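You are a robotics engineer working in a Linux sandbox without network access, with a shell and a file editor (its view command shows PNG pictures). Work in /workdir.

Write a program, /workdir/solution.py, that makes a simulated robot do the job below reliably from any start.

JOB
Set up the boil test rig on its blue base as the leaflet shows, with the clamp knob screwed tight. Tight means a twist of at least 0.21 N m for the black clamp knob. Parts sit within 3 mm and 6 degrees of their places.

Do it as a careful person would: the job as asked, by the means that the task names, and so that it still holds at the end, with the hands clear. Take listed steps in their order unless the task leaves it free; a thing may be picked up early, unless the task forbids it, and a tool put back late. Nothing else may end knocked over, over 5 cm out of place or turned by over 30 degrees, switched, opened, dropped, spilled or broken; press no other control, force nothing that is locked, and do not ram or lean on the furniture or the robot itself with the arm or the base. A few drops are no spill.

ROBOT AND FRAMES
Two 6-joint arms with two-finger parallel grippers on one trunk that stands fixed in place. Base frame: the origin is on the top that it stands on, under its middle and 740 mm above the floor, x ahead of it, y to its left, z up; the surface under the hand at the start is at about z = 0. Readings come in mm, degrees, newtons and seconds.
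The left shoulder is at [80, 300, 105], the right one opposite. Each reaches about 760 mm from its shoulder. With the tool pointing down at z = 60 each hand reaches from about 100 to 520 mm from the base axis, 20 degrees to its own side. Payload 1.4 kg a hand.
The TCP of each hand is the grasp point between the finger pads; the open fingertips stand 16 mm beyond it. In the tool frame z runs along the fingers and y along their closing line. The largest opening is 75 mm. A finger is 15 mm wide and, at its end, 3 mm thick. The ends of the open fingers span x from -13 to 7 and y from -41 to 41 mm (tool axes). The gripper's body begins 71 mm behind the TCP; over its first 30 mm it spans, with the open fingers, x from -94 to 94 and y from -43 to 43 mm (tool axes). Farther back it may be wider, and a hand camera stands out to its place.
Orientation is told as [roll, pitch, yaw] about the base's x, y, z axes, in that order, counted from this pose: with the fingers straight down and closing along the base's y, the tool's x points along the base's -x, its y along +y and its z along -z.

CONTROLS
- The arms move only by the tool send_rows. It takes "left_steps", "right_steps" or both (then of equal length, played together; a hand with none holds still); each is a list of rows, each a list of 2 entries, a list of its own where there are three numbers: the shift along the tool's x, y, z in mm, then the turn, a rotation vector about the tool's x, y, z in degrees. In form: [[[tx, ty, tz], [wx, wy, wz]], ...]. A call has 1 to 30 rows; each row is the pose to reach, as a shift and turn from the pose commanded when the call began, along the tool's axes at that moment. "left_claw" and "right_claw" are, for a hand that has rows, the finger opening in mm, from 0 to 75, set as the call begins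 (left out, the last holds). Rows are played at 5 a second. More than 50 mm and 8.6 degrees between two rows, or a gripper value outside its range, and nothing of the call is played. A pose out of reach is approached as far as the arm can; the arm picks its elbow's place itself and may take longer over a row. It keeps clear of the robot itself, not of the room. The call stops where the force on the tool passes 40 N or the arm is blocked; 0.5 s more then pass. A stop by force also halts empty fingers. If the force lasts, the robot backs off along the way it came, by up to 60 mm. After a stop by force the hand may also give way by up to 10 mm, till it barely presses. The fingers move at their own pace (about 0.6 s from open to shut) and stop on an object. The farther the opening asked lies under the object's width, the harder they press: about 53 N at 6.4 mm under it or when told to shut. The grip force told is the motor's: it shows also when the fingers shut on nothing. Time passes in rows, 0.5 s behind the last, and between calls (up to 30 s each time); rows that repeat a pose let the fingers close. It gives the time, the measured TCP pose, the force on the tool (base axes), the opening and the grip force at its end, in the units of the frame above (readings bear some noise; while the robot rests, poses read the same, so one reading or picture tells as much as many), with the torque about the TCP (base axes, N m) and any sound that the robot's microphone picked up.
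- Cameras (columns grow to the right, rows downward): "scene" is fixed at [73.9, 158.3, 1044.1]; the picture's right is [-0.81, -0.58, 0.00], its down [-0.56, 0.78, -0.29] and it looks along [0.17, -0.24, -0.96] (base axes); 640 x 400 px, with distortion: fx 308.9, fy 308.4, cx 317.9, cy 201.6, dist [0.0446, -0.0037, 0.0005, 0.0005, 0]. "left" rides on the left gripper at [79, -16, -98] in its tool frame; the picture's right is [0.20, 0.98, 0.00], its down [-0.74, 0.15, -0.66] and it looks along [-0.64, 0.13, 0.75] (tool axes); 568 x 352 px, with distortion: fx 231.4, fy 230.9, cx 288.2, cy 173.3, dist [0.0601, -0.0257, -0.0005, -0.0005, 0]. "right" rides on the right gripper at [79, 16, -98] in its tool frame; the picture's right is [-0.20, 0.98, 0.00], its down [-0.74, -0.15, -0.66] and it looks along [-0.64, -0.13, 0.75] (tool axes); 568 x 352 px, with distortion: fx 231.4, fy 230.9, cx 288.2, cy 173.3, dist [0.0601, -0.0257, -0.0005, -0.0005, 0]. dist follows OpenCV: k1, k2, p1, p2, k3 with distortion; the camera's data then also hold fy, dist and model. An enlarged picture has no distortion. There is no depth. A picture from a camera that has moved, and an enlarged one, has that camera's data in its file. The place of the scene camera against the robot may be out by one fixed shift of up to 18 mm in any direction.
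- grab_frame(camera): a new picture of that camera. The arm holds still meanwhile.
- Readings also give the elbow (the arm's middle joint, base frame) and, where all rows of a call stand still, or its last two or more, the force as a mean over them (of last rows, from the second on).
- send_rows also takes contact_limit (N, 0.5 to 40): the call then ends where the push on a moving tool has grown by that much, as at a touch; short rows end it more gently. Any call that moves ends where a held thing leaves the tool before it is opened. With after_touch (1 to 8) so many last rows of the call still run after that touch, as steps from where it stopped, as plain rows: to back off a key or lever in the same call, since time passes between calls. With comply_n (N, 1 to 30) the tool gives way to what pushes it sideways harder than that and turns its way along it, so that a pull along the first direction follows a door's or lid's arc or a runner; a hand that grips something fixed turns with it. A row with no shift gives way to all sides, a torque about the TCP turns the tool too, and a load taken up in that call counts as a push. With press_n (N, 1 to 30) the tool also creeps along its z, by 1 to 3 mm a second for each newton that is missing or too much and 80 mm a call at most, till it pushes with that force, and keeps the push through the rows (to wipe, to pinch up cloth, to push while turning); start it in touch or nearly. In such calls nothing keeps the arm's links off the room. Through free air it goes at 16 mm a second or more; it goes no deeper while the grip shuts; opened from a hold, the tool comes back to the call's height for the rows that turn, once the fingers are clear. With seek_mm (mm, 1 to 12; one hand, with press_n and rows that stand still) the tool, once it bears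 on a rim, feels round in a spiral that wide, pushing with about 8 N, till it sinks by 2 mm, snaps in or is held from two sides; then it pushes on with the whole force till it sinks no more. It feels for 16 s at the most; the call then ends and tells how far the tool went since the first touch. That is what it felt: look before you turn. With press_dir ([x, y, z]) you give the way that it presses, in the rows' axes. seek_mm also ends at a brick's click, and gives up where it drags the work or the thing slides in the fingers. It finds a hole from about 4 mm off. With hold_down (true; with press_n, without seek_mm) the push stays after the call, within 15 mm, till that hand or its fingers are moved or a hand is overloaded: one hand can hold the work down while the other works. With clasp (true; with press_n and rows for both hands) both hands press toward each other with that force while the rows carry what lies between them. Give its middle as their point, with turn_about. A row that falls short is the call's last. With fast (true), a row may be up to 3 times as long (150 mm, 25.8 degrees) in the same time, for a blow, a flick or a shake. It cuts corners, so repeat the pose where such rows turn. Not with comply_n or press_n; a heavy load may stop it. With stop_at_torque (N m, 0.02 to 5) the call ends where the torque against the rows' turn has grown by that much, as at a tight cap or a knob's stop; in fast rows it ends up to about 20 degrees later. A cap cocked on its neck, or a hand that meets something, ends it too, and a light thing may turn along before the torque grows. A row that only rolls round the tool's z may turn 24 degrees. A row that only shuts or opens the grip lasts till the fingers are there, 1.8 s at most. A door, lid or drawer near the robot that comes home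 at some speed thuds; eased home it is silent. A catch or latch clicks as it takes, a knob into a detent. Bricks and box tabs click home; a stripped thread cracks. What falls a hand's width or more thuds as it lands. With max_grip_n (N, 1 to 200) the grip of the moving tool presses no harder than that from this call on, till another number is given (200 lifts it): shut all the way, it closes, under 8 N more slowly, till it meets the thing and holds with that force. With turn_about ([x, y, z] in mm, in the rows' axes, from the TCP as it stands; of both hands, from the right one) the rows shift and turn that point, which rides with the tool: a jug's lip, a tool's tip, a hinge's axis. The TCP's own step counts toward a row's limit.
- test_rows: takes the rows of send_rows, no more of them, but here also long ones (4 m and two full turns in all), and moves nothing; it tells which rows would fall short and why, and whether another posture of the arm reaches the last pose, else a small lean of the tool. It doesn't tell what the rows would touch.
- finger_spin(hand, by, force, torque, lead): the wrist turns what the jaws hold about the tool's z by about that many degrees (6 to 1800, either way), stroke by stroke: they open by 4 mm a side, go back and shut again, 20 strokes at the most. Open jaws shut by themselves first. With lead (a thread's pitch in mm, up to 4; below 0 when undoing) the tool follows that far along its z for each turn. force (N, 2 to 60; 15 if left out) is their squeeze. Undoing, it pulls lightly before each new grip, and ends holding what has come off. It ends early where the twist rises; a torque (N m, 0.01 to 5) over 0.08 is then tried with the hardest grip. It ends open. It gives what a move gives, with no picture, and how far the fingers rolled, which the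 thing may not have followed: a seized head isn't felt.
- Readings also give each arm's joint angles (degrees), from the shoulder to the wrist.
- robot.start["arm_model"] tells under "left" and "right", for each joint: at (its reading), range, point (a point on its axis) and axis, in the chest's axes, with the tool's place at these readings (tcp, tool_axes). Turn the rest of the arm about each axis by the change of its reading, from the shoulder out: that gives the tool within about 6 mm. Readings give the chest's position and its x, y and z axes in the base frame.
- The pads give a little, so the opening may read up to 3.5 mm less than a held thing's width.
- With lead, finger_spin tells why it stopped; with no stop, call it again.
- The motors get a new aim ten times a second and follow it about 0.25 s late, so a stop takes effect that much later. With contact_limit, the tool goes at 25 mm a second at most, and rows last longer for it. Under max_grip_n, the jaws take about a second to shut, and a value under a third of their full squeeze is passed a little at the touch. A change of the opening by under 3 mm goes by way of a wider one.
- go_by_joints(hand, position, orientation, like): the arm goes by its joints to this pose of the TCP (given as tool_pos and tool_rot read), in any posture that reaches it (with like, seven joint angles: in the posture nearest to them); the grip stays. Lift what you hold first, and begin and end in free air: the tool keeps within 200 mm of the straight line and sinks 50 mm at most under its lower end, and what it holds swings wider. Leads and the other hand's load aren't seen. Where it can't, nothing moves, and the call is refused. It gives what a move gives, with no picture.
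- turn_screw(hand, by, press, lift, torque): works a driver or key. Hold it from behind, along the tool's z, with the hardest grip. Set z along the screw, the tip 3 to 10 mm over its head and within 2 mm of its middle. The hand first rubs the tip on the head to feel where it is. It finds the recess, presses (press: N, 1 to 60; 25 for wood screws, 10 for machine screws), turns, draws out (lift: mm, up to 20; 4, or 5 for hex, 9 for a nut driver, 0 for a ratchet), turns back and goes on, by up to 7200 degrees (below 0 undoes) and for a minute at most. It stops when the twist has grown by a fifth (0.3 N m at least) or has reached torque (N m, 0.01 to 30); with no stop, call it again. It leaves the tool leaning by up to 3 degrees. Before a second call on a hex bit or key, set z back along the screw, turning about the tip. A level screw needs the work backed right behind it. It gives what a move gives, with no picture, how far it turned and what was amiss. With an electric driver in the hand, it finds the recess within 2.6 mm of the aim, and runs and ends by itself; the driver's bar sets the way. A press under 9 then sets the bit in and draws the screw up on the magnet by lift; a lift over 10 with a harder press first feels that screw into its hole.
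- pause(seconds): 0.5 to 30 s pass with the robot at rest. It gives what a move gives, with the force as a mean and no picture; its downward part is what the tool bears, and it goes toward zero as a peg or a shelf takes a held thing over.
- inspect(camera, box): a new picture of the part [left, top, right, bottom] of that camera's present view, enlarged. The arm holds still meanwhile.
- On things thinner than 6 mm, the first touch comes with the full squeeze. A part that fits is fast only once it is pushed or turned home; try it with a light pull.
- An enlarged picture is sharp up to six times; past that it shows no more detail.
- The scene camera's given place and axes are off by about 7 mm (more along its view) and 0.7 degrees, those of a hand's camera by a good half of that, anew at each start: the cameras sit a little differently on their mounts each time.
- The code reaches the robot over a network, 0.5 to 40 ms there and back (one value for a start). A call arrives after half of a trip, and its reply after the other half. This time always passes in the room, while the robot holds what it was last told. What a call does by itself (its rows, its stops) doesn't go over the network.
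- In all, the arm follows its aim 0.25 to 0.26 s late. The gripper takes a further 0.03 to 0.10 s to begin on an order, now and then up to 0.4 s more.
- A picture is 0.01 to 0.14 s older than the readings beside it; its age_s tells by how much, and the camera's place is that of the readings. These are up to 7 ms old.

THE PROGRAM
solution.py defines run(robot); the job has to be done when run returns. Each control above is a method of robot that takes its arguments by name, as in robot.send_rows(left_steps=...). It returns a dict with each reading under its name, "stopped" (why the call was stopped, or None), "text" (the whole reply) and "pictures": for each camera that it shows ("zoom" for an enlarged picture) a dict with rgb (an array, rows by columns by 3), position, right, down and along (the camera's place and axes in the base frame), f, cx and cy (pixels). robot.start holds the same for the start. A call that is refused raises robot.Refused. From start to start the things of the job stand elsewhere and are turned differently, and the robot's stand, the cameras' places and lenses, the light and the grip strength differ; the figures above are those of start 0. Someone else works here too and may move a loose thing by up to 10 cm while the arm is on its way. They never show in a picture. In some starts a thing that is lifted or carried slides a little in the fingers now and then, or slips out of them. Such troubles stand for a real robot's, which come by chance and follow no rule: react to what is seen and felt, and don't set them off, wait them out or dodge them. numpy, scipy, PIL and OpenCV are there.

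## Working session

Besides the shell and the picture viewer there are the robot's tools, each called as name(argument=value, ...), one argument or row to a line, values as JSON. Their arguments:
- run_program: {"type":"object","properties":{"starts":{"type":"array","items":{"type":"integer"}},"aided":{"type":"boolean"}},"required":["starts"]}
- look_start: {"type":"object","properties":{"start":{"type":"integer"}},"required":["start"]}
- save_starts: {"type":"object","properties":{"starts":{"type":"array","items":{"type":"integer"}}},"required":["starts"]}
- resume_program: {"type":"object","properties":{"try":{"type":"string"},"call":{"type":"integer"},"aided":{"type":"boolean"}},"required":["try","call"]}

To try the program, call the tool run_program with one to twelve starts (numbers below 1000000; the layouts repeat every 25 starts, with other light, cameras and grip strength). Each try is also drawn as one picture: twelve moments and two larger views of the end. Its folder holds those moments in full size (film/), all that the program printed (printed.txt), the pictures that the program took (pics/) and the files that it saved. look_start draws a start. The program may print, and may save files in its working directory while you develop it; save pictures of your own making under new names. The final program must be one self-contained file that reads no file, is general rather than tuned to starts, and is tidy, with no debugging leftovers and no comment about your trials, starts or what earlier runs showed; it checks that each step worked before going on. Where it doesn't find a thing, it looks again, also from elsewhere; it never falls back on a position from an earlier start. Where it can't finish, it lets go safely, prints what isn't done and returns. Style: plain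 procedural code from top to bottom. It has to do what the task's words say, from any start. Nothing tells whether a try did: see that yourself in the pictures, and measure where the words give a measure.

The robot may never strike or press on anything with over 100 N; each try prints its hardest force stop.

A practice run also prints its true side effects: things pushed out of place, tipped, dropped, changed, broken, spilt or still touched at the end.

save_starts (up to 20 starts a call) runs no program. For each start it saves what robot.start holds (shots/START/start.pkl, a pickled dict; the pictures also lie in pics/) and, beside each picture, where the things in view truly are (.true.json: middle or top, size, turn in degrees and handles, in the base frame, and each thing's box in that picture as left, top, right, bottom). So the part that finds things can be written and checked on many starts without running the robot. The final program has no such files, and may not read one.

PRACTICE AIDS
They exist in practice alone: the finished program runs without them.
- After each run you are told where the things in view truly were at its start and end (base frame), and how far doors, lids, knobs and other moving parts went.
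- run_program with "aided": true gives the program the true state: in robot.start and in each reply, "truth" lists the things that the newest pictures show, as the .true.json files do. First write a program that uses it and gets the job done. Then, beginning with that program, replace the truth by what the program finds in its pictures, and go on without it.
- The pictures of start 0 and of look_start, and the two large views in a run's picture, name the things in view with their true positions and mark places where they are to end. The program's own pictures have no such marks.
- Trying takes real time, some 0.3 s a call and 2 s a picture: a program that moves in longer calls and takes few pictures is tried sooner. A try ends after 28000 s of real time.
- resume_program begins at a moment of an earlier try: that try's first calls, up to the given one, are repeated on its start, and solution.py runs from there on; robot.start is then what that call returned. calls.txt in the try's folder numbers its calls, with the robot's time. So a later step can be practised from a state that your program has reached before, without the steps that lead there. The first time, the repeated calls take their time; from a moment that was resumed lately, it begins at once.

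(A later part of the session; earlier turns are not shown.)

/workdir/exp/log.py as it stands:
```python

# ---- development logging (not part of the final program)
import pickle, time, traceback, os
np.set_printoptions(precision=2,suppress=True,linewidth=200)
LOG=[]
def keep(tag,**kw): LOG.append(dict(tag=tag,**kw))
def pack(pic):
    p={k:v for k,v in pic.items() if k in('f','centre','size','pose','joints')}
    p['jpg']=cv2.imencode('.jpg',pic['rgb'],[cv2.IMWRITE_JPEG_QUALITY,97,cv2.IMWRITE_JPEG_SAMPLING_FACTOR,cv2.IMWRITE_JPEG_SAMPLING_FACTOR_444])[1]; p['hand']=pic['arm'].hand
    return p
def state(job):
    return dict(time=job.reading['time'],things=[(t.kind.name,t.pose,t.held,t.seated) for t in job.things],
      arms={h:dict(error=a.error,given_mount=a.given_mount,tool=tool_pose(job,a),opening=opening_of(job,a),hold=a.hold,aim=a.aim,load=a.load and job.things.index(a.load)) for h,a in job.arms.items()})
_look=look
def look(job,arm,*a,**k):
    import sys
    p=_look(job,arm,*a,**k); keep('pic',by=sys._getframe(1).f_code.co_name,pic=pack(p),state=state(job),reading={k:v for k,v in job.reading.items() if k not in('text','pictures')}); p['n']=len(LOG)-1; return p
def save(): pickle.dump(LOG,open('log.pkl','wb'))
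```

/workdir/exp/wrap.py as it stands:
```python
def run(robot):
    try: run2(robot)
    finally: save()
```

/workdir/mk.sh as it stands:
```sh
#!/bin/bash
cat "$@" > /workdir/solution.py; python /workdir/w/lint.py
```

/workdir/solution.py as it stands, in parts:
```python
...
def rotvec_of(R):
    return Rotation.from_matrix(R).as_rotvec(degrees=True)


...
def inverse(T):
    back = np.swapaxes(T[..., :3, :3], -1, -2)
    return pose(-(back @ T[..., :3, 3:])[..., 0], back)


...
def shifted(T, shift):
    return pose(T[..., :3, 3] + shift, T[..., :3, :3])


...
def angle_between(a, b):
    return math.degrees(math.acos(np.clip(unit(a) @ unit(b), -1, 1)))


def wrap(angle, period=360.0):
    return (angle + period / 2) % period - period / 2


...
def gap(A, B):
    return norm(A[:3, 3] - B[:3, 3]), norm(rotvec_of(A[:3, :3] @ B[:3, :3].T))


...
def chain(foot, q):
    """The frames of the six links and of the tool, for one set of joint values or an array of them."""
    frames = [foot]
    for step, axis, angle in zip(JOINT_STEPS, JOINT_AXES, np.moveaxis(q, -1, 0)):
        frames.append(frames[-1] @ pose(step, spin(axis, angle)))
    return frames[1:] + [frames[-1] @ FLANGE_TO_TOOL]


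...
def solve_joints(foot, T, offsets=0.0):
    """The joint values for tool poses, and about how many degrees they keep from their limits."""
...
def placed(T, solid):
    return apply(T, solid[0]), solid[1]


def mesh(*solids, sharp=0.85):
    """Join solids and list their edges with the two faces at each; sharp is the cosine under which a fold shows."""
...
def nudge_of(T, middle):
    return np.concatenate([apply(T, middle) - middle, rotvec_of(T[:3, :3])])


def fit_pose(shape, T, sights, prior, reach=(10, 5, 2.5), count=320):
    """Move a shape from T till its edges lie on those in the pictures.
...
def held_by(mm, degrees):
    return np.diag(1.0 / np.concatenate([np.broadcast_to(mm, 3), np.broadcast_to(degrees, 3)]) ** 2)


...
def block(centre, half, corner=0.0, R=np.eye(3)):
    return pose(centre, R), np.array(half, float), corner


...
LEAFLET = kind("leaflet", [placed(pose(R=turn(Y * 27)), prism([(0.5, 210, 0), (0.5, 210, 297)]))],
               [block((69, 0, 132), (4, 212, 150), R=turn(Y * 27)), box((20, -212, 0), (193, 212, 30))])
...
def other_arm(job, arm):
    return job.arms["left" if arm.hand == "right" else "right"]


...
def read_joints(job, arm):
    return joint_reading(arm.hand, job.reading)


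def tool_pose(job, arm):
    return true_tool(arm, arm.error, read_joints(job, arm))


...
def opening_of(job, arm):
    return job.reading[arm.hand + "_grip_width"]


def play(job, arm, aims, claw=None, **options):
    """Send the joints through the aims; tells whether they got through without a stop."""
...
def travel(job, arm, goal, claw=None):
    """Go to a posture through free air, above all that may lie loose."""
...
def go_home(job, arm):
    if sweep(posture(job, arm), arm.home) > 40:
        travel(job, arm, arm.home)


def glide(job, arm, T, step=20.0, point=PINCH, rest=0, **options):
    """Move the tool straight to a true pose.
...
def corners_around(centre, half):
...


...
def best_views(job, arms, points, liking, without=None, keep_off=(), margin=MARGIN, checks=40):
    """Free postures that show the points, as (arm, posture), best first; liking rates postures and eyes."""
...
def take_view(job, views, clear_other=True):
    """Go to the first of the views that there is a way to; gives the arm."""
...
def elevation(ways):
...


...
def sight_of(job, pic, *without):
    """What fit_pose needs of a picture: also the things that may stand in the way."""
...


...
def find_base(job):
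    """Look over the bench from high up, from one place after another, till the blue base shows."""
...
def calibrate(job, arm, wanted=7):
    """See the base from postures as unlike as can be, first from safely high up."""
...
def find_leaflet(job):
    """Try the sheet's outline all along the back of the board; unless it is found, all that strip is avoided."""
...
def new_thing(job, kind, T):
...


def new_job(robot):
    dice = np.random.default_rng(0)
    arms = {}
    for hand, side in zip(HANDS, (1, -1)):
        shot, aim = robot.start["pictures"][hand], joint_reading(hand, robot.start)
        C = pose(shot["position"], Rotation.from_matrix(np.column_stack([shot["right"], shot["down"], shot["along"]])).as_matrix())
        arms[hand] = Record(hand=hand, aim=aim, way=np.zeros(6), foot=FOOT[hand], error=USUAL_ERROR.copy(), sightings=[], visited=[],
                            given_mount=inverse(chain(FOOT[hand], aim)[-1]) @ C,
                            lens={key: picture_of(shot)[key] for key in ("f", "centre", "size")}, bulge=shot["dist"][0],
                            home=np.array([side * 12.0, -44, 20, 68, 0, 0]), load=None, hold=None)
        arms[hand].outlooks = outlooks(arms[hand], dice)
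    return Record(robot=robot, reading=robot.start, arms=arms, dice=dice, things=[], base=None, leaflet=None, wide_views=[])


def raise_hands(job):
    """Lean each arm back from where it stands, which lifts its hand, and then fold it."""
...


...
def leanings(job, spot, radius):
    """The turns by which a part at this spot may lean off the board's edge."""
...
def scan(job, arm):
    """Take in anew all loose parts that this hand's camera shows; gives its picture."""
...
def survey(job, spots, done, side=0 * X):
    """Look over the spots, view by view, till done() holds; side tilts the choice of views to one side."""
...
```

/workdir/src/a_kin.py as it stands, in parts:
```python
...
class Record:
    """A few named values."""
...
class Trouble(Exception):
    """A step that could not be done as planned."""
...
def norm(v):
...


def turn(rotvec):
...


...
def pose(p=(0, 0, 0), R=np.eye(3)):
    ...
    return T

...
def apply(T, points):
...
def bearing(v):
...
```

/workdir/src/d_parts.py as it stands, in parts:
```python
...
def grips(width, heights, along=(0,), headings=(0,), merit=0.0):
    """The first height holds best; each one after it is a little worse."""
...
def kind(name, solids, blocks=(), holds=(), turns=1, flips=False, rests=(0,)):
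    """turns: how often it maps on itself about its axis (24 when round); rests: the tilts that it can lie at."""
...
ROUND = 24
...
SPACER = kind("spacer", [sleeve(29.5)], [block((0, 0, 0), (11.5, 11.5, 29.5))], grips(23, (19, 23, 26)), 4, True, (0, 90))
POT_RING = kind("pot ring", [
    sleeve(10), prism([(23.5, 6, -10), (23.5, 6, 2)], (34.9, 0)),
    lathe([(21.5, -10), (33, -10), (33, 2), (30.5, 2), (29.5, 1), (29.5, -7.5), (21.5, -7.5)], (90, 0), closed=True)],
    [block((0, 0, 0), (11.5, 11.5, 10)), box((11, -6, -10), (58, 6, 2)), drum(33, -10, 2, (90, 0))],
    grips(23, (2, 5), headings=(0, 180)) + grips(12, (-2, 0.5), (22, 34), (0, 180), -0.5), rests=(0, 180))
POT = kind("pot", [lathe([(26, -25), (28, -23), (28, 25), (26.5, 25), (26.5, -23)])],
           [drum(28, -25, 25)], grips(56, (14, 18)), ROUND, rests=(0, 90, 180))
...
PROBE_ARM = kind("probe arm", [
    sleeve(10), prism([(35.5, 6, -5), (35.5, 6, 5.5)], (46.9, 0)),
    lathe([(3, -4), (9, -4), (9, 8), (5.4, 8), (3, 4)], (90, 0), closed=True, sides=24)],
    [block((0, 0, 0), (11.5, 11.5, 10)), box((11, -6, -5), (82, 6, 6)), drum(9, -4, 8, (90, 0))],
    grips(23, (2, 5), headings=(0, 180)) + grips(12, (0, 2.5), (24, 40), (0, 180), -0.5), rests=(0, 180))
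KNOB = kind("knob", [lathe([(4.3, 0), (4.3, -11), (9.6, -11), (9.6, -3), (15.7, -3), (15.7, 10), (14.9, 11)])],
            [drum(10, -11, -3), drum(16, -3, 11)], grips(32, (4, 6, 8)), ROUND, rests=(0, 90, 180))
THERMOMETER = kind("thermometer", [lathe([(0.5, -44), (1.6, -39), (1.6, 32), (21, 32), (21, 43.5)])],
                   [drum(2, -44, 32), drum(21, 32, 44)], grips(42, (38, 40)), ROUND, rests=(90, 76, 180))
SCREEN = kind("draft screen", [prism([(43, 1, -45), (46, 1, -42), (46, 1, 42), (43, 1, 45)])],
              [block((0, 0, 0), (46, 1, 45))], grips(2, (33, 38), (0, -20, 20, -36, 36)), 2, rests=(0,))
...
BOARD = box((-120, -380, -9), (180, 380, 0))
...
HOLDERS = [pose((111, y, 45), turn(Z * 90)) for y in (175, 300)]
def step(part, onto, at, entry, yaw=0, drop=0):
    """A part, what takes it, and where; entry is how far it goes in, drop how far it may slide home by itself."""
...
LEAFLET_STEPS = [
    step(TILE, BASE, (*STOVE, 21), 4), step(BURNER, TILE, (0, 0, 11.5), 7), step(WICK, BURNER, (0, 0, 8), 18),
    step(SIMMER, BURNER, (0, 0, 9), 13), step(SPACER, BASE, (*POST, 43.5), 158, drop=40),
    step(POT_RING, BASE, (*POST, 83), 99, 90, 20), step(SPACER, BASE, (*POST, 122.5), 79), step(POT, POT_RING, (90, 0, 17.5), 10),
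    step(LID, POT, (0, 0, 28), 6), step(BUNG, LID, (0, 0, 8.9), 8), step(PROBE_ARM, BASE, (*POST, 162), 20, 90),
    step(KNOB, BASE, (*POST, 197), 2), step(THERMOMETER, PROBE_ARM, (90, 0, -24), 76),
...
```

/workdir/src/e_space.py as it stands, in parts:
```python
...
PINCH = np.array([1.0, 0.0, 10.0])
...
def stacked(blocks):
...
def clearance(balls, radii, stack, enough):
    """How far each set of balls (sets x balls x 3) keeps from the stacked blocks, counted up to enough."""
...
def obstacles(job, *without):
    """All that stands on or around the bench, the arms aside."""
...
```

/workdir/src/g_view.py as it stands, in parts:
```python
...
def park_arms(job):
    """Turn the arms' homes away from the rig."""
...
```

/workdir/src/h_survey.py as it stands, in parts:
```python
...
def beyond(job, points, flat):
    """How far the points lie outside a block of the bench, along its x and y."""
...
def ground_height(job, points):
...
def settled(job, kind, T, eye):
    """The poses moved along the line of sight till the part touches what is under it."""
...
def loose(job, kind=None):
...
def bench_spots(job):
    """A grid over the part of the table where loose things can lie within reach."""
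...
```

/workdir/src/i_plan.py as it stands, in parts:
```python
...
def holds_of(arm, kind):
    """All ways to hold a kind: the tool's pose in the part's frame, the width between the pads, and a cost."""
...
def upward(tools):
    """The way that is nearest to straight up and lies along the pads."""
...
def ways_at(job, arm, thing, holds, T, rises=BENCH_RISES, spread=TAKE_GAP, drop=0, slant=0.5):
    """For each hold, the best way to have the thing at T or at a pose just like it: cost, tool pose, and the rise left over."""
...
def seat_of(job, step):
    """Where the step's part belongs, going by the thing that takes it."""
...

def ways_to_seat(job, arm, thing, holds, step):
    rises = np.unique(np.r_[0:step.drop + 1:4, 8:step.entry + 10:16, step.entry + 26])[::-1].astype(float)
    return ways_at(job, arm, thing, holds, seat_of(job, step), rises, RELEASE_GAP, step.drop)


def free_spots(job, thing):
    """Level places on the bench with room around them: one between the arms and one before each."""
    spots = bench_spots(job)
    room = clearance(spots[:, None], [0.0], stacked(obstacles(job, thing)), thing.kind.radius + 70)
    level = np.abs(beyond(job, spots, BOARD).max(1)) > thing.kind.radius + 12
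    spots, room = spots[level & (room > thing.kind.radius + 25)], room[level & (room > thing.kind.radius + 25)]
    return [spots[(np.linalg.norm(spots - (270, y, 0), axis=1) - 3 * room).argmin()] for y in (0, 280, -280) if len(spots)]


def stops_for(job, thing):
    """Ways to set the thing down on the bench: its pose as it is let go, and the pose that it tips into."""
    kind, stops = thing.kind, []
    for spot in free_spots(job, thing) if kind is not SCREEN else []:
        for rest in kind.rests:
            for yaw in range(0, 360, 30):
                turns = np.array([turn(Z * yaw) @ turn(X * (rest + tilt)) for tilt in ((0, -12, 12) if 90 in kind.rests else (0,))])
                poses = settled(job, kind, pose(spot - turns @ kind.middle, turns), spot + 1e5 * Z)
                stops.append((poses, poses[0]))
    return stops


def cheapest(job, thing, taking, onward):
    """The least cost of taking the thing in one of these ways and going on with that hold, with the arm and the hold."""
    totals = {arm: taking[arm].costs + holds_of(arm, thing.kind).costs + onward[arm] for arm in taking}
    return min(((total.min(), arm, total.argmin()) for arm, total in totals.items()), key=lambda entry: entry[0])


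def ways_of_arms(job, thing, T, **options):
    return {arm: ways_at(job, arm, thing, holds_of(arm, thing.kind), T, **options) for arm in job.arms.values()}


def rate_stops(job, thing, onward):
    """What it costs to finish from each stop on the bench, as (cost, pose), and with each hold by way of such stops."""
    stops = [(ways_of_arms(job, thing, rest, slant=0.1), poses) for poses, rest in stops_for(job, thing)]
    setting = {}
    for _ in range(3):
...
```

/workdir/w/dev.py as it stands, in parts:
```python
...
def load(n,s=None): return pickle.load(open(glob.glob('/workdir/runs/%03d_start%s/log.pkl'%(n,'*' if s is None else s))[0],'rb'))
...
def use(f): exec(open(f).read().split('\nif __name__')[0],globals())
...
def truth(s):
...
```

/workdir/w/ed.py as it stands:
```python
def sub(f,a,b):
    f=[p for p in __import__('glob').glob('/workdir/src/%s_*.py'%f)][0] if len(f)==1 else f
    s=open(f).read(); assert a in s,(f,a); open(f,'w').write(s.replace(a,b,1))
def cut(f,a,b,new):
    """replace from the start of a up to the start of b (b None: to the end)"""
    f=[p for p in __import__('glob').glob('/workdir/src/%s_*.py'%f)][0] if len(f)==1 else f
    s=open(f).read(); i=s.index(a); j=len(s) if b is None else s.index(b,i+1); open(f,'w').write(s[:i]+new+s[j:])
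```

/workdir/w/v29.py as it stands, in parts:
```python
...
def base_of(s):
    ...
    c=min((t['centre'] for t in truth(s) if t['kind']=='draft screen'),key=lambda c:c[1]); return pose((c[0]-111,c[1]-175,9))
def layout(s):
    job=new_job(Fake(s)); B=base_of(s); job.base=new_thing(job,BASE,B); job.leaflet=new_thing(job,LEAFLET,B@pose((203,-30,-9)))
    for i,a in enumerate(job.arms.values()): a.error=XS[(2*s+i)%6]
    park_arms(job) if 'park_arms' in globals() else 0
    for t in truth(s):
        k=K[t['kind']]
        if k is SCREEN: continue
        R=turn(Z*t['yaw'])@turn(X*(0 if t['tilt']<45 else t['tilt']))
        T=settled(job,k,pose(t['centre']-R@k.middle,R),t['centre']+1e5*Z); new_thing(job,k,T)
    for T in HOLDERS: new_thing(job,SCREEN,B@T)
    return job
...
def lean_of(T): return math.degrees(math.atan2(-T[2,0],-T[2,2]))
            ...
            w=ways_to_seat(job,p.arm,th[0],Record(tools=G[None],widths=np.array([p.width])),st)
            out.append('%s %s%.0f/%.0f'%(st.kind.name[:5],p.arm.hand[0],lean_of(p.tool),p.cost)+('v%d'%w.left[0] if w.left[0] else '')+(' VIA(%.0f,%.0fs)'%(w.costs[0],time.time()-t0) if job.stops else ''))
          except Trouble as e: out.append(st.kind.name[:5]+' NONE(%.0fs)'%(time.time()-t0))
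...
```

```bash
cd /workdir/w && cat > v30.py <<'EOF'
exec(open('dev.py').read()); use('v29.py')
for s,k in ((12,POT_RING),(18,PROBE_ARM),(21,SPACER),(13,POT_RING),(14,POT_RING),(1,PROBE_ARM),(19,THERMOMETER),(20,PROBE_ARM),(12,SPACER),(4,SPACER)):
    job=layout(s)
    for th in loose(job,k):
        t=ways_of_arms(job,th,th.pose); near=sorted((norm(o.pose[:2,3]-th.pose[:2,3]).__round__(),o.kind.name) for o in job.things if o is not th)[:2]
        print(s,k.name,th.pose[:3,3].round(),round(bearing(th.pose[:3,0])),th.pose[:3,2].round(1),[(a.hand,np.isfinite(w.costs).sum(),w.costs.min().round(1)) for a,w in t.items()],near,[x['tilt'] for x in truth(s) if x['kind']==k.name])
EOF
OMP_NUM_THREADS=1 python v30.py
```

```text
12 pot ring [ 484. -487.   19.] -177 [0. 0. 1.] [('left', np.int64(0), np.float64(inf)), ('right', np.int64(7), np.float64(0.0))] [(83, 'bung'), (121, 'knob')] [0]
18 probe arm [ 559. -405.   10.] 108 [0. 0. 1.] [('left', np.int64(0), np.float64(inf)), ('right', np.int64(0), np.float64(inf))] [(148, 'thermometer'), (154, 'knob')] [0]
21 spacer [ 546. -252.   12.] 95 [1.  0.1 0. ] [('left', np.int64(0), np.float64(inf)), ('right', np.int64(0), np.float64(inf))] [(108, 'knob'), (111, 'spacer')] [90, 0]
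21 spacer [ 447. -201.   38.] 179 [0. 0. 1.] [('left', np.int64(3), np.float64(0.6)), ('right', np.int64(59), np.float64(0.0))] [(68, 'bung'), (78, 'knob')] [90, 0]
13 pot ring [ 319. -283.   19.] -90 [0. 0. 1.] [('left', np.int64(0), np.float64(inf)), ('right', np.int64(54), np.float64(0.0))] [(153, 'probe arm'), (163, 'blue base')] [0]
14 pot ring [ 324. -324.   19.] -15 [0. 0. 1.] [('left', np.int64(0), np.float64(inf)), ('right', np.int64(50), np.float64(0.0))] [(134, 'probe arm'), (167, 'knob')] [0]
1 probe arm [ 231. -514.   10.] 1 [0. 0. 1.] [('left', np.int64(0), np.float64(inf)), ('right', np.int64(4), np.float64(3.9))] [(137, 'knob'), (217, 'spacer')] [27]
19 thermometer [ 427. -283.   30.] -90 [-1. -0.  0.] [('left', np.int64(6), np.float64(6.0)), ('right', np.int64(18), np.float64(0.0))] [(132, 'probe arm'), (228, 'bung')] [90]
20 probe arm [ 472. -375.   10.] -122 [0. 0. 1.] [('left', np.int64(0), np.float64(inf)), ('right', np.int64(91), np.float64(0.0))] [(142, 'spacer'), (276, 'pot ring')] [0]
12 spacer [ 417. -181.   38.] 99 [0. 0. 1.] [('left', np.int64(6), np.float64(0.5)), ('right', np.int64(47), np.float64(0.6))] [(105, 'leaflet'), (105, 'probe arm')] [0, 0]
12 spacer [203. -16.  38.] -6 [0. 0. 1.] [('left', np.int64(59), np.float64(0.0)), ('right', np.int64(59), np.float64(0.0))] [(101, 'wick'), (107, 'heat tile')] [0, 0]
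4 spacer [454.   1.  38.] 120 [0. 0. 1.] [('left', np.int64(47), np.float64(0.0)), ('right', np.int64(25), np.float64(0.0))] [(80, 'leaflet'), (82, 'pot ring')] [0, 0]
4 spacer [ 189. -357.   30.] 140 [0. 0. 1.] [('left', np.int64(0), np.float64(inf)), ('right', np.int64(57), np.float64(0.5))] [(83, 'thermometer'), (97, 'bung')] [0, 0]
```

```bash
cd /workdir/w && cat > v31.py <<'EOF'
exec(open('dev.py').read()); use('v29.py')
for s in (12,13,14):
    job=layout(s)
    for st in LEAFLET_STEPS[:5]:
        th=loose(job,st.kind)[0]; th.pose=seat_of(job,st); th.seated=True
    st=LEAFLET_STEPS[5]; th=loose(job,st.kind)[0]; print(s,free_spots(job,th),th.kind.radius)
    for a in job.arms.values():
        H=holds_of(a,st.kind); w=ways_to_seat(job,a,th,H,st)
        print(a.hand,[(round(apply(H.tools[k],PINCH)[0]),round(bearing(w.tools[k][:3,1])-90),round(lean_of(w.tools[k])),round(w.costs[k],1),int(w.left[k])) for k in np.argsort(w.costs)[:9] if w.costs[k]<99])
EOF
OMP_NUM_THREADS=1 python v31.py | sed 's/np.float64//g'
```

```text
12 [array([590., 205.,  15.]), array([390., 355.,  15.]), array([ 290., -370.,   15.])] 68.9882196797716
left [(34, -90, 45, (0.4), 0), (34, -90, 45, (0.4), 0), (22, -90, 53, (0.5), 0), (34, -90, 53, (0.5), 0), (22, -90, 53, (0.5), 0), (34, -90, 53, (0.5), 0), (22, -90, 60, (0.6), 0), (34, -90, 60, (0.6), 0), (22, -90, 60, (0.6), 0)]
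right []
13 [array([265., 355.,  15.]), array([265., 355.,  15.]), array([ 315., -320.,   15.])] 68.9882196797716
left [(34, -90, 45, (0.4), 0), (34, -90, 45, (0.4), 0), (22, -90, 53, (0.5), 0), (34, -90, 53, (0.5), 0), (22, -90, 53, (0.5), 0), (34, -90, 53, (0.5), 0), (22, -90, 60, (0.6), 0), (34, -90, 60, (0.6), 0), (22, -90, 60, (0.6), 0)]
right []
14 [array([240., 355.,  15.]), array([240., 355.,  15.]), array([ 290., -345.,   15.])] 68.9882196797716
left [(34, -90, 45, (0.4), 0), (34, -90, 45, (0.4), 0), (22, -90, 53, (0.5), 0), (34, -90, 53, (0.5), 0), (22, -90, 53, (0.5), 0), (34, -90, 53, (0.5), 0), (22, -90, 60, (0.6), 0), (34, -90, 60, (0.6), 0), (22, -90, 60, (0.6), 0)]
right []
```

```bash
cd /workdir && python - <<'EOF'
exec(open('/workdir/w/ed.py').read())
sub('d',"grips(12, (-2, 0.5), (22, 34), (0, 180), -0.5), rests","grips(12, (-2, 0.5), (22, 34), (0, 180), -0.5)\n    + grips(66, (-1.5,), (90,), range(0, 360, 30), -3), rests")
sub('d',"grips(12, (0, 2.5), (24, 40), (0, 180), -0.5), rests","grips(12, (0, 2.5), (24, 40), (0, 180), -0.5)\n    + grips(18, (2,), (90,), range(0, 360, 30), -3), rests")
cut('i','def ways_to_seat',None,'''def ways_to_seat(job, arm, thing, holds, step):
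    """As ways_at, along the whole way in; a hold far to the side of what goes in is of no use here."""
    rises = np.unique(np.r_[0:step.drop + 1:4, 8:step.entry + 10:16, step.entry + 26])[::-1].astype(float)
    ways = ways_at(job, arm, thing, holds, seat_of(job, step), rises, RELEASE_GAP, step.drop)
    ways.costs[np.linalg.norm(apply(holds.tools, PINCH)[:, :2], axis=1) > 60] = np.inf
    return ways


def resting_places(job, thing):
    """Poses in which the thing could lie level and free on the bench, at a few places that have room around them."""
    kind, stack, spots = thing.kind, stacked(obstacles(job, thing)), bench_spots(job)
    liking = clearance(spots[:, None], [0.0], stack, kind.radius + 45) - np.abs(spots[:, 0] - 270) / 5 - np.abs(spots[:, 1]) / 8
    liking -= 100 * (np.abs(beyond(job, spots, BOARD).max(1)) < 25)
    turns, places = kind.lies[::4][kind.lies[::4, 2, 2] > -0.1], []
    for _ in range(8 * (kind is not SCREEN)):
        spot = spots[liking.argmax()]
        liking -= 1000 * (np.linalg.norm(spots - spot, axis=1) < 100)
        poses = settled(job, kind, pose(spot - turns @ kind.middle, turns), spot + 1e5 * Z)
        skins = apply(poses, kind.skin)
        places += list(poses[(np.ptp(ground_height(job, skins), axis=1) < 0.5) & (clearance(skins, [0.0], stack, 20) > 14)])
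    return places


def rate_stops(job, thing, onward):
    """Poses at which to let the thing go on the bench, each with what it costs to go on from there, cheapest first.

    A part that can lie on its side may be let go a little tilted, to tip into its rest.
    """
    kind, stops = thing.kind, []
    for T in resting_places(job, thing):
        cost = min((ways_at(job, arm, thing, holds_of(arm, kind), T, slant=0.1).costs + holds_of(arm, kind).costs + costs).min()
                   for arm, costs in onward.items())
        cost = REGRIP_COST + min(cost, 25 + abs(T[1, 3]) / 100 + job.dice.uniform(0, 3))
        tilted = [T @ S @ pose(R=turn(X * 12)) for S in kind.same[:ROUND:2] if abs((T @ S)[2, 0]) < 0.1 and 90 in kind.rests]
        stops += [(cost, T)] + [(cost + 1.5, settled(job, kind, leaning, T[:3, 3] + 1e5 * Z)) for leaning in tilted]
    return sorted(stops, key=lambda stop: stop[0])


def best_stop(job, arm, thing, holds, limit=np.inf):
    """The cheapest of the rated stops that one of the holds can reach, if under the limit: cost, hold and tool pose."""
    best = limit, None, None
    for cost, T in job.stops:
        if cost + holds.costs.min(initial=np.inf) < best[0]:
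            ways = ways_at(job, arm, thing, holds, T, slant=0.1)
            totals = cost + holds.costs + ways.costs
            if totals.min() < best[0]:
                best = totals.min(), totals.argmin(), ways.tools[totals.argmin()]
    return best


def plan_take(job, thing, step):
    """The arm, the tool's pose and the width with which to take the thing, on to its seat or to a stop on the bench."""
    options, onward, best = [], {}, Record(cost=np.inf)
    for arm in job.arms.values():
        holds = holds_of(arm, thing.kind)
        taking = ways_at(job, arm, thing, holds, thing.pose)
        onward[arm], able = ways_to_seat(job, arm, thing, holds, step).costs, np.isfinite(taking.costs)
        options.append((arm, taking.tools[able], onward[arm][able],
                        Record(tools=holds.tools[able], widths=holds.widths[able], costs=(holds.costs + taking.costs)[able])))
    for arm, tools, seating, holds in options:
        for tool, width, cost in zip(tools, holds.widths, holds.costs + seating):
            if cost < best.cost:
                best = Record(arm=arm, tool=tool, width=width, cost=cost, direct=True)
    job.stops = rate_stops(job, thing, onward) if best.cost > 2.5 * REGRIP_COST else []
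    for arm, tools, _, holds in options:
        cost, k, _ = best_stop(job, arm, thing, holds, best.cost)
        if k is not None:
            best = Record(arm=arm, tool=tools[k], width=holds.widths[k], cost=cost, direct=False)
    if best.cost == np.inf:
        raise Trouble(f"there is no way to take the {thing.kind.name}")
    return best
''')
sub('w/v29.py',"(' VIA(%.0f,%.0fs)'%(w.costs[0],time.time()-t0) if job.stops else '')","(' V(%.0fs)'%(time.time()-t0) if not p.direct else '')")
sub('w/v29.py',"if w.left[0] else","if w.left[0] and p.direct else")
sub('w/v29.py',"B@pose((203,-30,-9))","B@pose((205,LEAF.get(s,-30),-9))")
sub('w/v29.py',"def layout(s):","LEAF={s:(T[1,3]-base_of(s)[1,3]) for s,T in pickle.load(open('leaf.pkl','rb')).items()}\ndef layout(s):")
EOF
cd w; python -c "
import pickle;d=pickle.load(open('leaf.pkl','rb'));print(type(d),len(d));print({k:v[:2,3].round() for k,v in d.items()})"
export OMP_NUM_THREADS=1; (python v29.py 12 18 21 13 > p0.txt & python v29.py 14 1 19 20 16 > p1.txt; wait); cat p0.txt p1.txt | sort -n | sed 's/heat //;s/burne//;s/wick//;s/simme//;s/space/sp/g;s/draft/sc/g;s/VIA(inf,/V(/g;s/| /|/g'
```

```text
<class 'dict'> 12
{0: array([ 517., -138.]), 2: array([521., -35.]), 5: array([521.,  77.]), 9: array([521., 170.]), 10: array([511.,  80.]), 11: array([512., 131.]), 12: array([ 516., -114.]), 14: array([ 519., -128.]), 16: array([515., -18.]), 18: array([523., -22.]), 21: array([516., -21.]), 23: array([524.,  61.])}
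1 [ 314 -120]  l23/3|l23/2|l23/3|l23/1|sp l60/3v20|pot r r22/6 V(3s)|sp r38/1|pot l30/0|lid r30/3|bung r23/3|probe r-0/10 V(3s)|knob r30/0|therm r-38/4|sc l38/1|sc r53/1
12 [ 314 -120]  l23/3|l22/2|l23/3|l23/1|sp l60/3v20|pot r r-0/12 V(3s)|sp r38/8|pot l30/0|lid r23/3|bung r30/3|probe r38/7 V(3s)|knob r38/1|therm r-9/2|sc l38/1|sc l38/1
13 [ 314 -120]  r23/3|l23/2|l23/3|l23/1|sp l60/3v20|pot r r23/6 V(2s)|sp r38/1|pot l30/0|lid r23/3|bung r22/3|probe r45/3|knob r30/0|therm r-23/2|sc l38/1|sc r53/1
14 [ 314 -120]  l23/3|l23/2|l30/3|l23/1|sp r-30/4v20|pot r r23/6 V(3s)|sp r38/1|pot l30/0|lid l30/3|bung r23/3|probe r45/3|knob r30/0|therm r-15/2|sc l38/1|sc r53/1
16 [314 -20]  l23/3|l23/2|l23/3|r23/1|sp r-22/2|pot r r23/6 V(2s)|sp r-38/5|pot r45/1|lid l23/3|bung r45/15 V(9s)|probe r23/5 V(3s)|knob ?|therm l-15/2|sc l38/2|sc r68/3
18 [314 -20]  l23/3|l22/2|l-0/3|r23/1|sp l60/3v20|pot r r53/3v12|sp l45/1|pot l23/0|lid r30/3|bung r23/3|probe r45/6 V(4s)|knob r38/1|therm r0/4|sc l38/2|sc l7/5
19 [314  80]  l23/3|?|l15/3|l22/1|sp r68/2|pot r r53/2v12|sp l45/1|pot l22/0|lid l22/3|bung l23/3|probe r30/2|knob l30/0|therm r38/10|sc l-23/3|sc r60/3
20 [314  30]  l23/3|r38/2|l23/3|l23/1|sp l60/3v20|pot r r23/6 V(3s)|sp r45/1|pot l22/0|lid l23/3|bung r23/3|probe r30/10|knob r30/0|therm r-30/4|sc l38/3|sc l7/4
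21 [314 -20]  l23/3|l23/2|l22/3|r23/1|sp l60/3v20|pot r r-38/4|sp NONE(3s)|pot l23/0|lid l23/3|bung r23/3|probe r45/2|knob r38/1|therm r-38/3|sc l38/2|sc l7/5
```

```bash
cd /workdir && cat > src/j_hand.py <<'EOF'


# ---------------------------------------------------------------- watching closely
# A track is what is known of one shape's pose: the pose and the information on it, kept up from picture to picture.

def new_track(shape, T, point, mm, degrees):
    """A track that is loose by so much along and about the axes of T's frame, at this point of that frame."""
    R, lever = T[:3, :3], point - apply(T, shape["middle"])
    rows = np.block([[R, np.radians(np.cross(R.T, lever)).T], [0 * R, R]])
    return Record(shape=shape, pose=T, known=rows.T @ held_by(mm, degrees) @ rows, share=0.0, in_view=0.0)


def refit(track, sights, mm, count=400):
    """Bring the track up to these sights, seeking its edges within about so many millimetres."""
    pic, C, _ = sights[0]
    per_mm = pic["f"] / norm(apply(track.pose, track.shape["middle"]) - C[:3, 3])
    reach = np.geomspace(max(mm * per_mm, 3), max(0.45 * per_mm, 2), 4)
    fit = fit_pose(track.shape, track.pose, sights, track.known, reach, count)
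    track.share, track.in_view = fit.share, fit.in_view
    if fit.share > SEEN:
        track.pose = fit.pose
        track.known = np.linalg.inv(np.linalg.inv(track.known + fit.told) + np.linalg.inv(held_by(0.4, 0.25)))
    return fit.share > SEEN


SEEN = 0.5


def around(kind, T, margin):
    skin = apply(T, kind.skin)
    return corners_around((skin.min(0) + skin.max(0)) / 2, np.ptp(skin, axis=0) / 2 + margin)


def held_sight(job, arm, pic):
    """A picture's sight of what the hand holds, in the tool's frame."""
    back = inverse(tool_pose(job, arm))
    return pic, back @ pic["pose"], [(shape, back @ T) for shape, T in sight_of(job, pic, *job.things[:0], arm.load)[2]]


def rig_track(job, arm):
    """A track of the base with all that is seated on it, as loose as the arm's readings are."""
    back = inverse(job.base.pose)
    solids = [placed(back @ t.pose, solid) for t in job.things if t.seated and t.kind is not LEAFLET for solid in t.kind.solids]
    return new_track(mesh(*solids), job.base.pose, tool_pose(job, arm)[:3, 3], 2.0, 0.35)


def watch_rig(job, arm, rig, pics):
    seated = [thing for thing in job.things if thing.seated]
    if arm.load:
        arm.load.pose = tool_pose(job, arm) @ arm.hold
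    refit(rig, [sight_of(job, pic, *seated) for pic in pics], 3.5, 1500)


# ---------------------------------------------------------------- taking and setting down

def pinch_height(job, arm):
    return apply(tool_pose(job, arm), PINCH)[2]


def lead_of(job, arm):
    """How far the aim lies below the hand; it grows as the hand presses down."""
    return np.diff(apply(chain(arm.foot, np.array([arm.aim, read_joints(job, arm)]))[-1], PINCH)[:, 2])[0]


def set_claw(job, arm, opening):
    play(job, arm, np.array([arm.aim] * 2), opening)


def lift(job, arm, T):
    if not glide(job, arm, T, 14.0):
        glide(job, arm, T, 14.0)


def check_hold(job, arm):
    """Raise trouble if what the hand held has left it."""
    if arm.load and opening_of(job, arm) < arm.held_width - 3:
        thing, arm.load = arm.load, None
        job.things.remove(thing)
        job.last_place = apply(tool_pose(job, arm), PINCH)
        raise Trouble(f"the {thing.kind.name} slipped out of the fingers")


def take(job, thing, plan):
    """Come down on the thing, following it in the pictures, and lift it."""
    arm, kind, up = plan.arm, thing.kind, upward(plan.tool)
    tool_on_part, planned = inverse(thing.pose) @ plan.tool, plan.tool
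    go_home(job, other_arm(job, arm))
    travel(job, arm, solve_joints(arm.foot, shifted(planned, BENCH_RISES[0] * up)), plan.width + TAKE_GAP)
    tilt = 1.0 if abs(wrap(angle_between(thing.pose[:3, 2], Z), 90)) < 3 and len(leanings(job, thing.pose[:3, 3], kind.radius)) == 1 else 5.0
    track = new_track(kind.shape, thing.pose, apply(thing.pose, kind.middle), (4, 4, 2), (tilt, tilt, 6))
    try:
        for rise in (28, 17, 11):
            pic = look(job, arm, around(kind, thing.pose, 12))
            seen = refit(track, [sight_of(job, pic, thing)], 5 if rise > 20 else 2.5)
            keep('take', n=pic['n'], kind=kind.name, rise=rise, before=thing.pose, pose=track.pose, share=track.share, in_view=track.in_view)
            if not seen and track.in_view > 0.3:
                job.things.remove(thing)
                raise Trouble(f"the {kind.name} is not where it was")
            thing.pose = track.pose
            if max(np.divide(gap(thing.pose @ tool_on_part, planned), (10, 10))) > 1:
                raise Trouble(f"the {kind.name} lies otherwise than planned")
            glide(job, arm, shifted(thing.pose @ tool_on_part, rise * up), 10.0)
        for rise in (7.5, 4.5, 2, 0):
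            glide(job, arm, shifted(thing.pose @ tool_on_part, rise * up))
        set_claw(job, arm, 0)
        keep('grip', kind=kind.name, width=plan.width, opening=opening_of(job, arm), off=nudge_of(inverse(thing.pose @ tool_on_part) @ tool_pose(job, arm), PINCH), state=state(job))
        if not -4.5 < opening_of(job, arm) - plan.width < 2.5:
            set_claw(job, arm, plan.width + TAKE_GAP)
            raise Trouble(f"the fingers missed the {kind.name}")
        arm.load, arm.hold, arm.held_width, thing.held = thing, inverse(tool_pose(job, arm)) @ thing.pose, opening_of(job, arm), True
        arm.hold[1, 3] -= (arm.hold @ np.append(apply(tool_on_part, PINCH), 1))[1]
        arm.grip_width = plan.width
    finally:
        lift(job, arm, shifted(planned, BENCH_RISES[0] * up))
    check_hold(job, arm)


def watch_hold(job, arm, track, pic):
    seen = refit(track, [held_sight(job, arm, pic)], 3.5)
    keep('hold', n=pic['n'], kind=arm.load.kind.name, before=arm.hold, pose=track.pose, share=track.share, in_view=track.in_view)
    arm.hold = track.pose
    return seen


def hold_track(arm):
    return new_track(arm.load.kind.shape, arm.hold, PINCH, (1.5, 0.5, 1.5), (1.5, 4, 2))


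def lower(job, arm, T, rises, push=5.0):
    """Step down through the rises over the tool pose T till something holds the hand up; tells the rise that is left."""
    start, goal = lead_of(job, arm), apply(T, PINCH)[2]
    for rise, steer in rises:
        now = tool_pose(job, arm)
        aim = shifted(T, rise * Z) if steer else shifted(now, (goal + rise - pinch_height(job, arm)) * Z)
        done = glide(job, arm, aim, 6.0)
        keep('lower', rise=rise, off=apply(tool_pose(job, arm), PINCH) - apply(T, PINCH), rot=rotvec_of(tool_pose(job, arm)[:3, :3] @ T[:3, :3].T), lead=lead_of(job, arm) - start, force=job.reading[arm.hand + "_wrist_force"], stopped=job.reading["stopped"])
        check_hold(job, arm)
        if not done or lead_of(job, arm) - start > push:
            break
    return pinch_height(job, arm) - goal, max(lead_of(job, arm) - start, 0)


def let_go(job, arm, pressed):
    """Take the push off, and open the fingers just enough."""
    if pressed > 2:
        glide(job, arm, shifted(tool_pose(job, arm), (pressed - 2) * Z))
    thing = arm.load
    thing.pose, thing.held, arm.load = tool_pose(job, arm) @ arm.hold, False, None
    set_claw(job, arm, arm.grip_width + RELEASE_GAP)
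    return thing


def set_down(job, arm, tool):
    """Put what the hand holds on the bench, with the tool at about that pose."""
    hover = shifted(tool, BENCH_RISES[0] * Z)
    travel(job, arm, solve_joints(arm.foot, hover))
    try:
        _, pressed = lower(job, arm, tool, [(rise, True) for rise in (20, 9, 5, 2, -1, -3, -5)], 3.0)
        let_go(job, arm, pressed)
        set_claw(job, arm, arm.grip_width + TAKE_GAP)
    finally:
        lift(job, arm, hover)


def seat(job, arm, step, tool, drop):
    """Bring what the hand holds over its seat, line it up by the pictures, and put it in; the tool ends at about that pose."""
    thing, kind = arm.load, arm.load.kind
    alike = inverse(seat_of(job, step)) @ tool @ arm.hold
    hover = shifted(tool, (step.entry + 26) * Z)
    travel(job, arm, solve_joints(arm.foot, hover))
    check_hold(job, arm)
    rig, hold = rig_track(job, arm), hold_track(arm)

    def goal():
        return rig.pose @ inverse(job.base.pose) @ seat_of(job, step) @ alike

    try:
        for rise in (step.entry + 15, step.entry + 8, step.entry + 5.5):
            now = tool_pose(job, arm) @ arm.hold
            pics = [look(job, arm, np.vstack([around(kind, now, 8), around(kind, shifted(now, -30 * Z), 14)])), look(job, arm)]
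            watch_hold(job, arm, hold, pics[0])
            watch_rig(job, arm, rig, pics)
            keep('rig', n=pics[0]['n'], pose=rig.pose, share=rig.share, in_view=rig.in_view, goal=goal(), off=apply(rig.pose @ inverse(job.base.pose), now[:3, 3]) - now[:3, 3])
            glide(job, arm, shifted(goal() @ inverse(arm.hold), rise * Z), 6.0)
        steered = [(step.entry - depth, True) for depth in (-3, -0.5, 2, 4.5) if step.entry - depth > drop + 1]
        plain = [(rise, False) for rise in (drop + 6, drop + 3, drop) if rise < steered[-1][0] - 1.5]
        home = [(rise, False) for rise in (-1.5, -2.5, -3.5) if drop == 0]
        left, pressed = lower(job, arm, goal() @ inverse(arm.hold), steered + plain + home)
        print(f"   {kind.name}: left {left:.1f} of {drop}, pressed {pressed:.1f}")
        if left > drop + 2.5:
            raise Trouble(f"the {kind.name} stopped {left:.0f} mm short of its seat")
        let_go(job, arm, pressed)
        thing.pose = seat_of(job, step) @ alike
        lift(job, arm, shifted(tool_pose(job, arm), 22 * Z))
        pics = [look(job, arm, around(kind, thing.pose, 25)), look(job, arm)]
        watch_rig(job, arm, rig, pics)
        part = new_track(kind.shape, goal(), goal()[:3, 3], 2.0, 3.0)
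        seen = refit(part, [sight_of(job, pics[0], thing)], 3)
        off = nudge_of(inverse(goal()) @ part.pose, kind.middle)
        keep('seated', n=pics[0]['n'], kind=kind.name, pose=part.pose, share=part.share, in_view=part.in_view, off=off, rig=rig.pose)
        print(f"   seen {part.share:.2f} off {np.round(off, 1)}")
        thing.seated, step.thing = True, thing
    finally:
        lift(job, arm, hover)


def deliver(job, arm, step):
    """Take what the hand holds to its seat or, if this hold won't do for that, to a stop on the bench."""
    thing = arm.load
    watch_hold(job, arm, hold_track(arm), look(job, arm, around(thing.kind, tool_pose(job, arm) @ arm.hold, 10)))
    holds = Record(tools=inverse(arm.hold)[None], widths=np.array([arm.grip_width]), costs=np.zeros(1))
    ways = ways_to_seat(job, arm, thing, holds, step)
    if ways.costs[0] < np.inf and (job.direct or ways.costs[0] < REGRIP_COST):
        return seat(job, arm, step, ways.tools[0], ways.left[0])
    job.stops = job.stops or rate_stops(job, thing, {a: ways_to_seat(job, a, thing, holds_of(a, thing.kind), step).costs for a in job.arms.values()})
    tool = best_stop(job, arm, thing, holds)[2]
    if tool is None:
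        raise Trouble(f"there is no place to set the {thing.kind.name} down")
    set_down(job, arm, tool)


# ---------------------------------------------------------------- the job

def inspect_at(job, place):
    """Look closely from above at what lies at this place."""
    def liking(arm, q, eyes):
        ways = eyes - place
        return np.minimum(elevation(ways), 68) / 10 - np.abs(np.linalg.norm(ways, axis=1) - 260) / 60

    points = corners_around(place, (55, 55, 0))
    nearest = min(loose(job), key=lambda thing: norm(apply(thing.pose, thing.kind.middle) - place), default=None)
    scan(job, take_view(job, best_views(job, list(job.arms.values()), points, liking, nearest, checks=12)))


def locate(job, kind):
    """The loose things of this kind that were seen just now; looks near, then everywhere, then from other sides."""
    if kind is SCREEN and loose(job, kind):
        return loose(job, kind)
    for side in (0 * X, 0 * X, Y, -Y, X):
        for thing in loose(job, kind):
            job.last_place = apply(thing.pose, kind.middle)
            inspect_at(job, job.last_place)
            found = [t for t in loose(job, kind) if norm(t.pose[:3, 3] - job.last_place) < 140]
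            if found:
                return found
        spots = bench_spots(job)
        if job.last_place is not None:
            spots, job.last_place = spots[np.linalg.norm(spots - job.last_place, axis=1) < 200], None
        survey(job, spots, lambda: loose(job, kind), side)
    raise Trouble(f"the {kind.name} was not found")


def fetch(job, step):
    plans = []
    for thing in locate(job, step.kind):
        try:
            plans.append((plan_take(job, thing, step), thing, job.stops))
        except Trouble as trouble:
            print(trouble)
    if not plans:
        raise Trouble(f"the {step.kind.name} is out of reach")
    plan, thing, job.stops = min(plans, key=lambda entry: entry[0].cost)
    job.direct = plan.direct
    print(f"{job.reading['time']:.0f} s {step.kind.name} {plan.arm.hand} cost {plan.cost:.1f} direct {plan.direct}")
    take(job, thing, plan)


def mount(job, step):
    for _ in range(10):
        try:
            holder = [arm for arm in job.arms.values() if arm.load]
            deliver(job, holder[0], step) if holder else fetch(job, step)
        except Trouble as trouble:
            print("  !", trouble)
        if step.thing:
            return
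    raise Trouble(f"the {step.kind.name} could not be put in place")


def get_ready(job):
    raise_hands(job)
    first = find_base(job)
    park_arms(job)
    for arm in (first, other_arm(job, first)):
        calibrate(job, arm)
    find_leaflet(job)
    for T in HOLDERS:
        new_thing(job, SCREEN, job.base.pose @ T)
    wanted = [step.kind for step in LEAFLET_STEPS]
    survey(job, bench_spots(job), lambda: all(len(loose(job, kind)) >= wanted.count(kind) for kind in wanted))
EOF
python - <<'EOF'
exec(open('/workdir/w/ed.py').read())
sub('g',"leaflet=None, wide_views=[])","leaflet=None, wide_views=[],\n                  last_place=None, stops=[], direct=True)")
sub('j',"sight_of(job, pic, *job.things[:0], arm.load)","sight_of(job, pic, arm.load)")
sub('f',"around","around") if 0 else 0
EOF
sed -i 's/\baround(kind/box_around(kind/g; s/\baround(thing.kind/box_around(thing.kind/g; s/def around/def box_around/' src/j_hand.py
cat > exp/e12.py <<'EOF'
def run2(robot):
    job=new_job(robot); get_ready(job)
    print(job.reading['time'],job.base.pose[:2,3],len(loose(job)))
    for st in LEAFLET_STEPS[:NSTEPS]:
        mount(job,st)
    for a in job.arms.values(): go_home(job,a)
    keep('end',state=state(job))
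NSTEPS=5
EOF
./mk.sh src/[a-j]_*.py exp/log.py exp/wrap.py exp/e12.py; grep -n "box_box" solution.py
```

```text
(no output)
```

run_program(
  starts=[0,5],
)

```text
start 0: the program crashed; ended at 359 s after 246 calls; force stops 0; side effects: none; picture: runs/021_start0/film.png
truly, at the start (base frame, mm): round heat tile middle [233.0, 276.0, 13.0], turned 110.0 degrees; brass test burner middle [154.0, -109.0, 11.0], turned 177.0 degrees; white wick roll middle [381.0, 236.0, 24.0], turned -36.0 degrees; copper simmer ring middle [138.0, 1.0, 6.0], turned 149.0 degrees; black spacer middle [381.0, -347.0, 39.0], turned 89.0 degrees; black spacer middle [117.0, -229.0, 30.0], turned -166.0 degrees; red pot ring middle [349.0, -508.0, 18.0], turned 90.0 degrees; small test pot middle [121.0, 159.0, 25.0], turned -56.0 degrees; cork lid middle [558.0, 143.0, 9.0], turned -17.0 degrees; orange probe bung middle [473.0, -375.0, 18.0], turned 22.0 degrees; green probe arm middle [81.0, -434.0, 10.0], turned 146.0 degrees; dial thermometer middle [187.0, -318.0, 30.0], turned 59.0 degrees; draft screen middle [425.0, 55.0, 54.0], turned -90.0 degrees; draft screen middle [425.0, 180.0, 54.0], turned -90.0 degrees; black clamp knob middle [162.0, -167.0, 11.0], turned -24.0 degrees; blue rig base middle [314.0, -120.0, 102.0], turned -90.0 degrees
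truly, at the end (base frame, mm): round heat tile middle [233.0, 276.0, 13.0], turned 110.0 degrees; brass test burner middle [154.0, -109.0, 11.0], turned 177.0 degrees; white wick roll middle [381.0, 236.0, 24.0], turned -36.0 degrees; copper simmer ring middle [138.0, 1.0, 6.0], turned 149.0 degrees; black spacer middle [381.0, -347.0, 39.0], turned 89.0 degrees; black spacer middle [117.0, -229.0, 30.0], turned -166.0 degrees; red pot ring middle [349.0, -508.0, 18.0], turned 90.0 degrees; small test pot middle [121.0, 159.0, 25.0], turned -56.0 degrees; cork lid middle [558.0, 143.0, 9.0], turned -17.0 degrees; orange probe bung middle [473.0, -375.0, 18.0], turned 22.0 degrees; green probe arm middle [81.0, -434.0, 10.0], turned 146.0 degrees; dial thermometer middle [187.0, -318.0, 30.0], turned 59.0 degrees; draft screen middle [425.0, 55.0, 54.0], turned -90.0 degrees; draft screen middle [425.0, 180.0, 54.0], turned -90.0 degrees; black clamp knob middle [162.0, -167.0, 11.0], turned -24.0 degrees; blue rig base middle [314.0, -120.0, 102.0], turned -90.0 degrees
218.4 [ 314.4  -120.97] 15
222 s heat tile left cost 2.6 direct True
  ! the heat tile is not where it was
237 s heat tile left cost 2.7 direct True
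  ! the heat tile is not where it was
250 s heat tile left cost 2.7 direct True
  ! the heat tile is not where it was
263 s heat tile left cost 2.6 direct True
  ! the heat tile is not where it was
278 s heat tile left cost 2.7 direct True
  ! the heat tile is not where it was
295 s heat tile left cost 2.7 direct True
  ! the heat tile is not where it was
311 s heat tile left cost 2.6 direct True
  ! the heat tile is not where it was
325 s heat tile left cost 2.7 direct True
  ! the heat tile is not where it was
339 s heat tile left cost 2.6 direct True
  ! the heat tile is not where it was
352 s heat tile left cost 2.7 direct True
  ! the heat tile is not where it was
Traceback (most recent call last):
  File "solution.py", line 1785, in run
    try: run2(robot)
         ~~~~^^^^^^^
  File "solution.py", line 1791, in run2
    mount(job,st)
    ~~~~~^^^^^^^^
  File "solution.py", line 1752, in mount
    raise Trouble(f"the {step.kind.name} could not be put in place")
<run_path>.Trouble: the heat tile could not be put in place

start 5: the program crashed; ended at 354 s after 220 calls; force stops 1, the hardest at 50 N; side effects: none; picture: runs/021_start5/film.png
truly, at the start (base frame, mm): round heat tile middle [350.0, 331.0, 16.0], turned 80.0 degrees; brass test burner middle [145.0, 291.0, 11.0], turned 88.0 degrees; white wick roll middle [294.0, 216.0, 24.0], turned -25.0 degrees; copper simmer ring middle [436.0, 90.0, 15.0], turned -110.0 degrees; black spacer middle [195.0, -199.0, 39.0], turned 1.0 degrees; black spacer middle [294.0, -132.0, 39.0], turned -131.0 degrees; red pot ring middle [110.0, 118.0, 10.0], turned -62.0 degrees; small test pot middle [265.0, 490.0, 25.0], turned 175.0 degrees; cork lid middle [510.0, 370.0, 14.0],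 turned -56.0 degrees; orange probe bung middle [73.0, -153.0, 9.0], turned 37.0 degrees; green probe arm middle [126.0, -45.0, 10.0], turned -42.0 degrees; dial thermometer middle [300.0, -318.0, 21.0], turned -21.0 degrees; draft screen middle [425.0, 255.0, 54.0], turned -90.0 degrees; draft screen middle [425.0, 380.0, 54.0], turned -90.0 degrees; black clamp knob middle [419.0, -311.0, 11.0], turned 154.0 degrees; boil test rig board middle [344.0, 80.0, 25.0], turned -90.0 degrees
truly, at the end (base frame, mm): round heat tile middle [310.0, 102.0, 30.0], turned 79.0 degrees; brass test burner middle [145.0, 291.0, 11.0], turned 88.0 degrees; white wick roll middle [294.0, 216.0, 24.0], turned -25.0 degrees; copper simmer ring middle [436.0, 90.0, 15.0], turned -110.0 degrees; black spacer middle [195.0, -199.0, 39.0], turned 1.0 degrees; red pot ring middle [110.0, 118.0, 10.0], turned -62.0 degrees; small test pot middle [265.0, 490.0, 25.0], turned 175.0 degrees; cork lid middle [510.0, 370.0, 14.0], turned -56.0 degrees; green probe arm middle [126.0, -45.0, 10.0], turned -42.0 degrees; dial thermometer middle [300.0, -318.0, 21.0], turned -21.0 degrees; draft screen middle [425.0, 255.0, 54.0], turned -90.0 degrees; draft screen middle [425.0, 380.0, 54.0], turned -90.0 degrees; black clamp knob middle [419.0, -311.0, 11.0], turned 154.0 degrees; blue rig base middle [314.0, 80.0, 102.0], turned -90.0 degrees; boil test rig board middle [344.0, 80.0, 25.0], turned -90.0 degrees
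158.9 [314.65  81.65] 15
168 s heat tile left cost 2.7 direct True
   heat tile: left -0.8 of 0.0, pressed 7.5
   seen 0.74 off [-0.1  0.2  0.6 -0.1 -0.2 -0.5]
206 s burner left cost 3.4 direct True
  ! the fingers missed the burner
  ! no place to look from
  ! no place to look from
  ! no place to look from
  ! no place to look from
  ! no place to look from
  ! no place to look from
  ! no place to look from
  ! no place to look from
  ! no place to look from
Traceback (most recent call last):
  File "solution.py", line 1785, in run
    try: run2(robot)
         ~~~~^^^^^^^
  File "solution.py", line 1791, in run2
    mount(job,st)
    ~~~~~^^^^^^^^
  File "solution.py", line 1752, in mount
    raise Trouble(f"the {step.kind.name} could not be put in place")
<run_path>.Trouble: the burner could not be put in place
```

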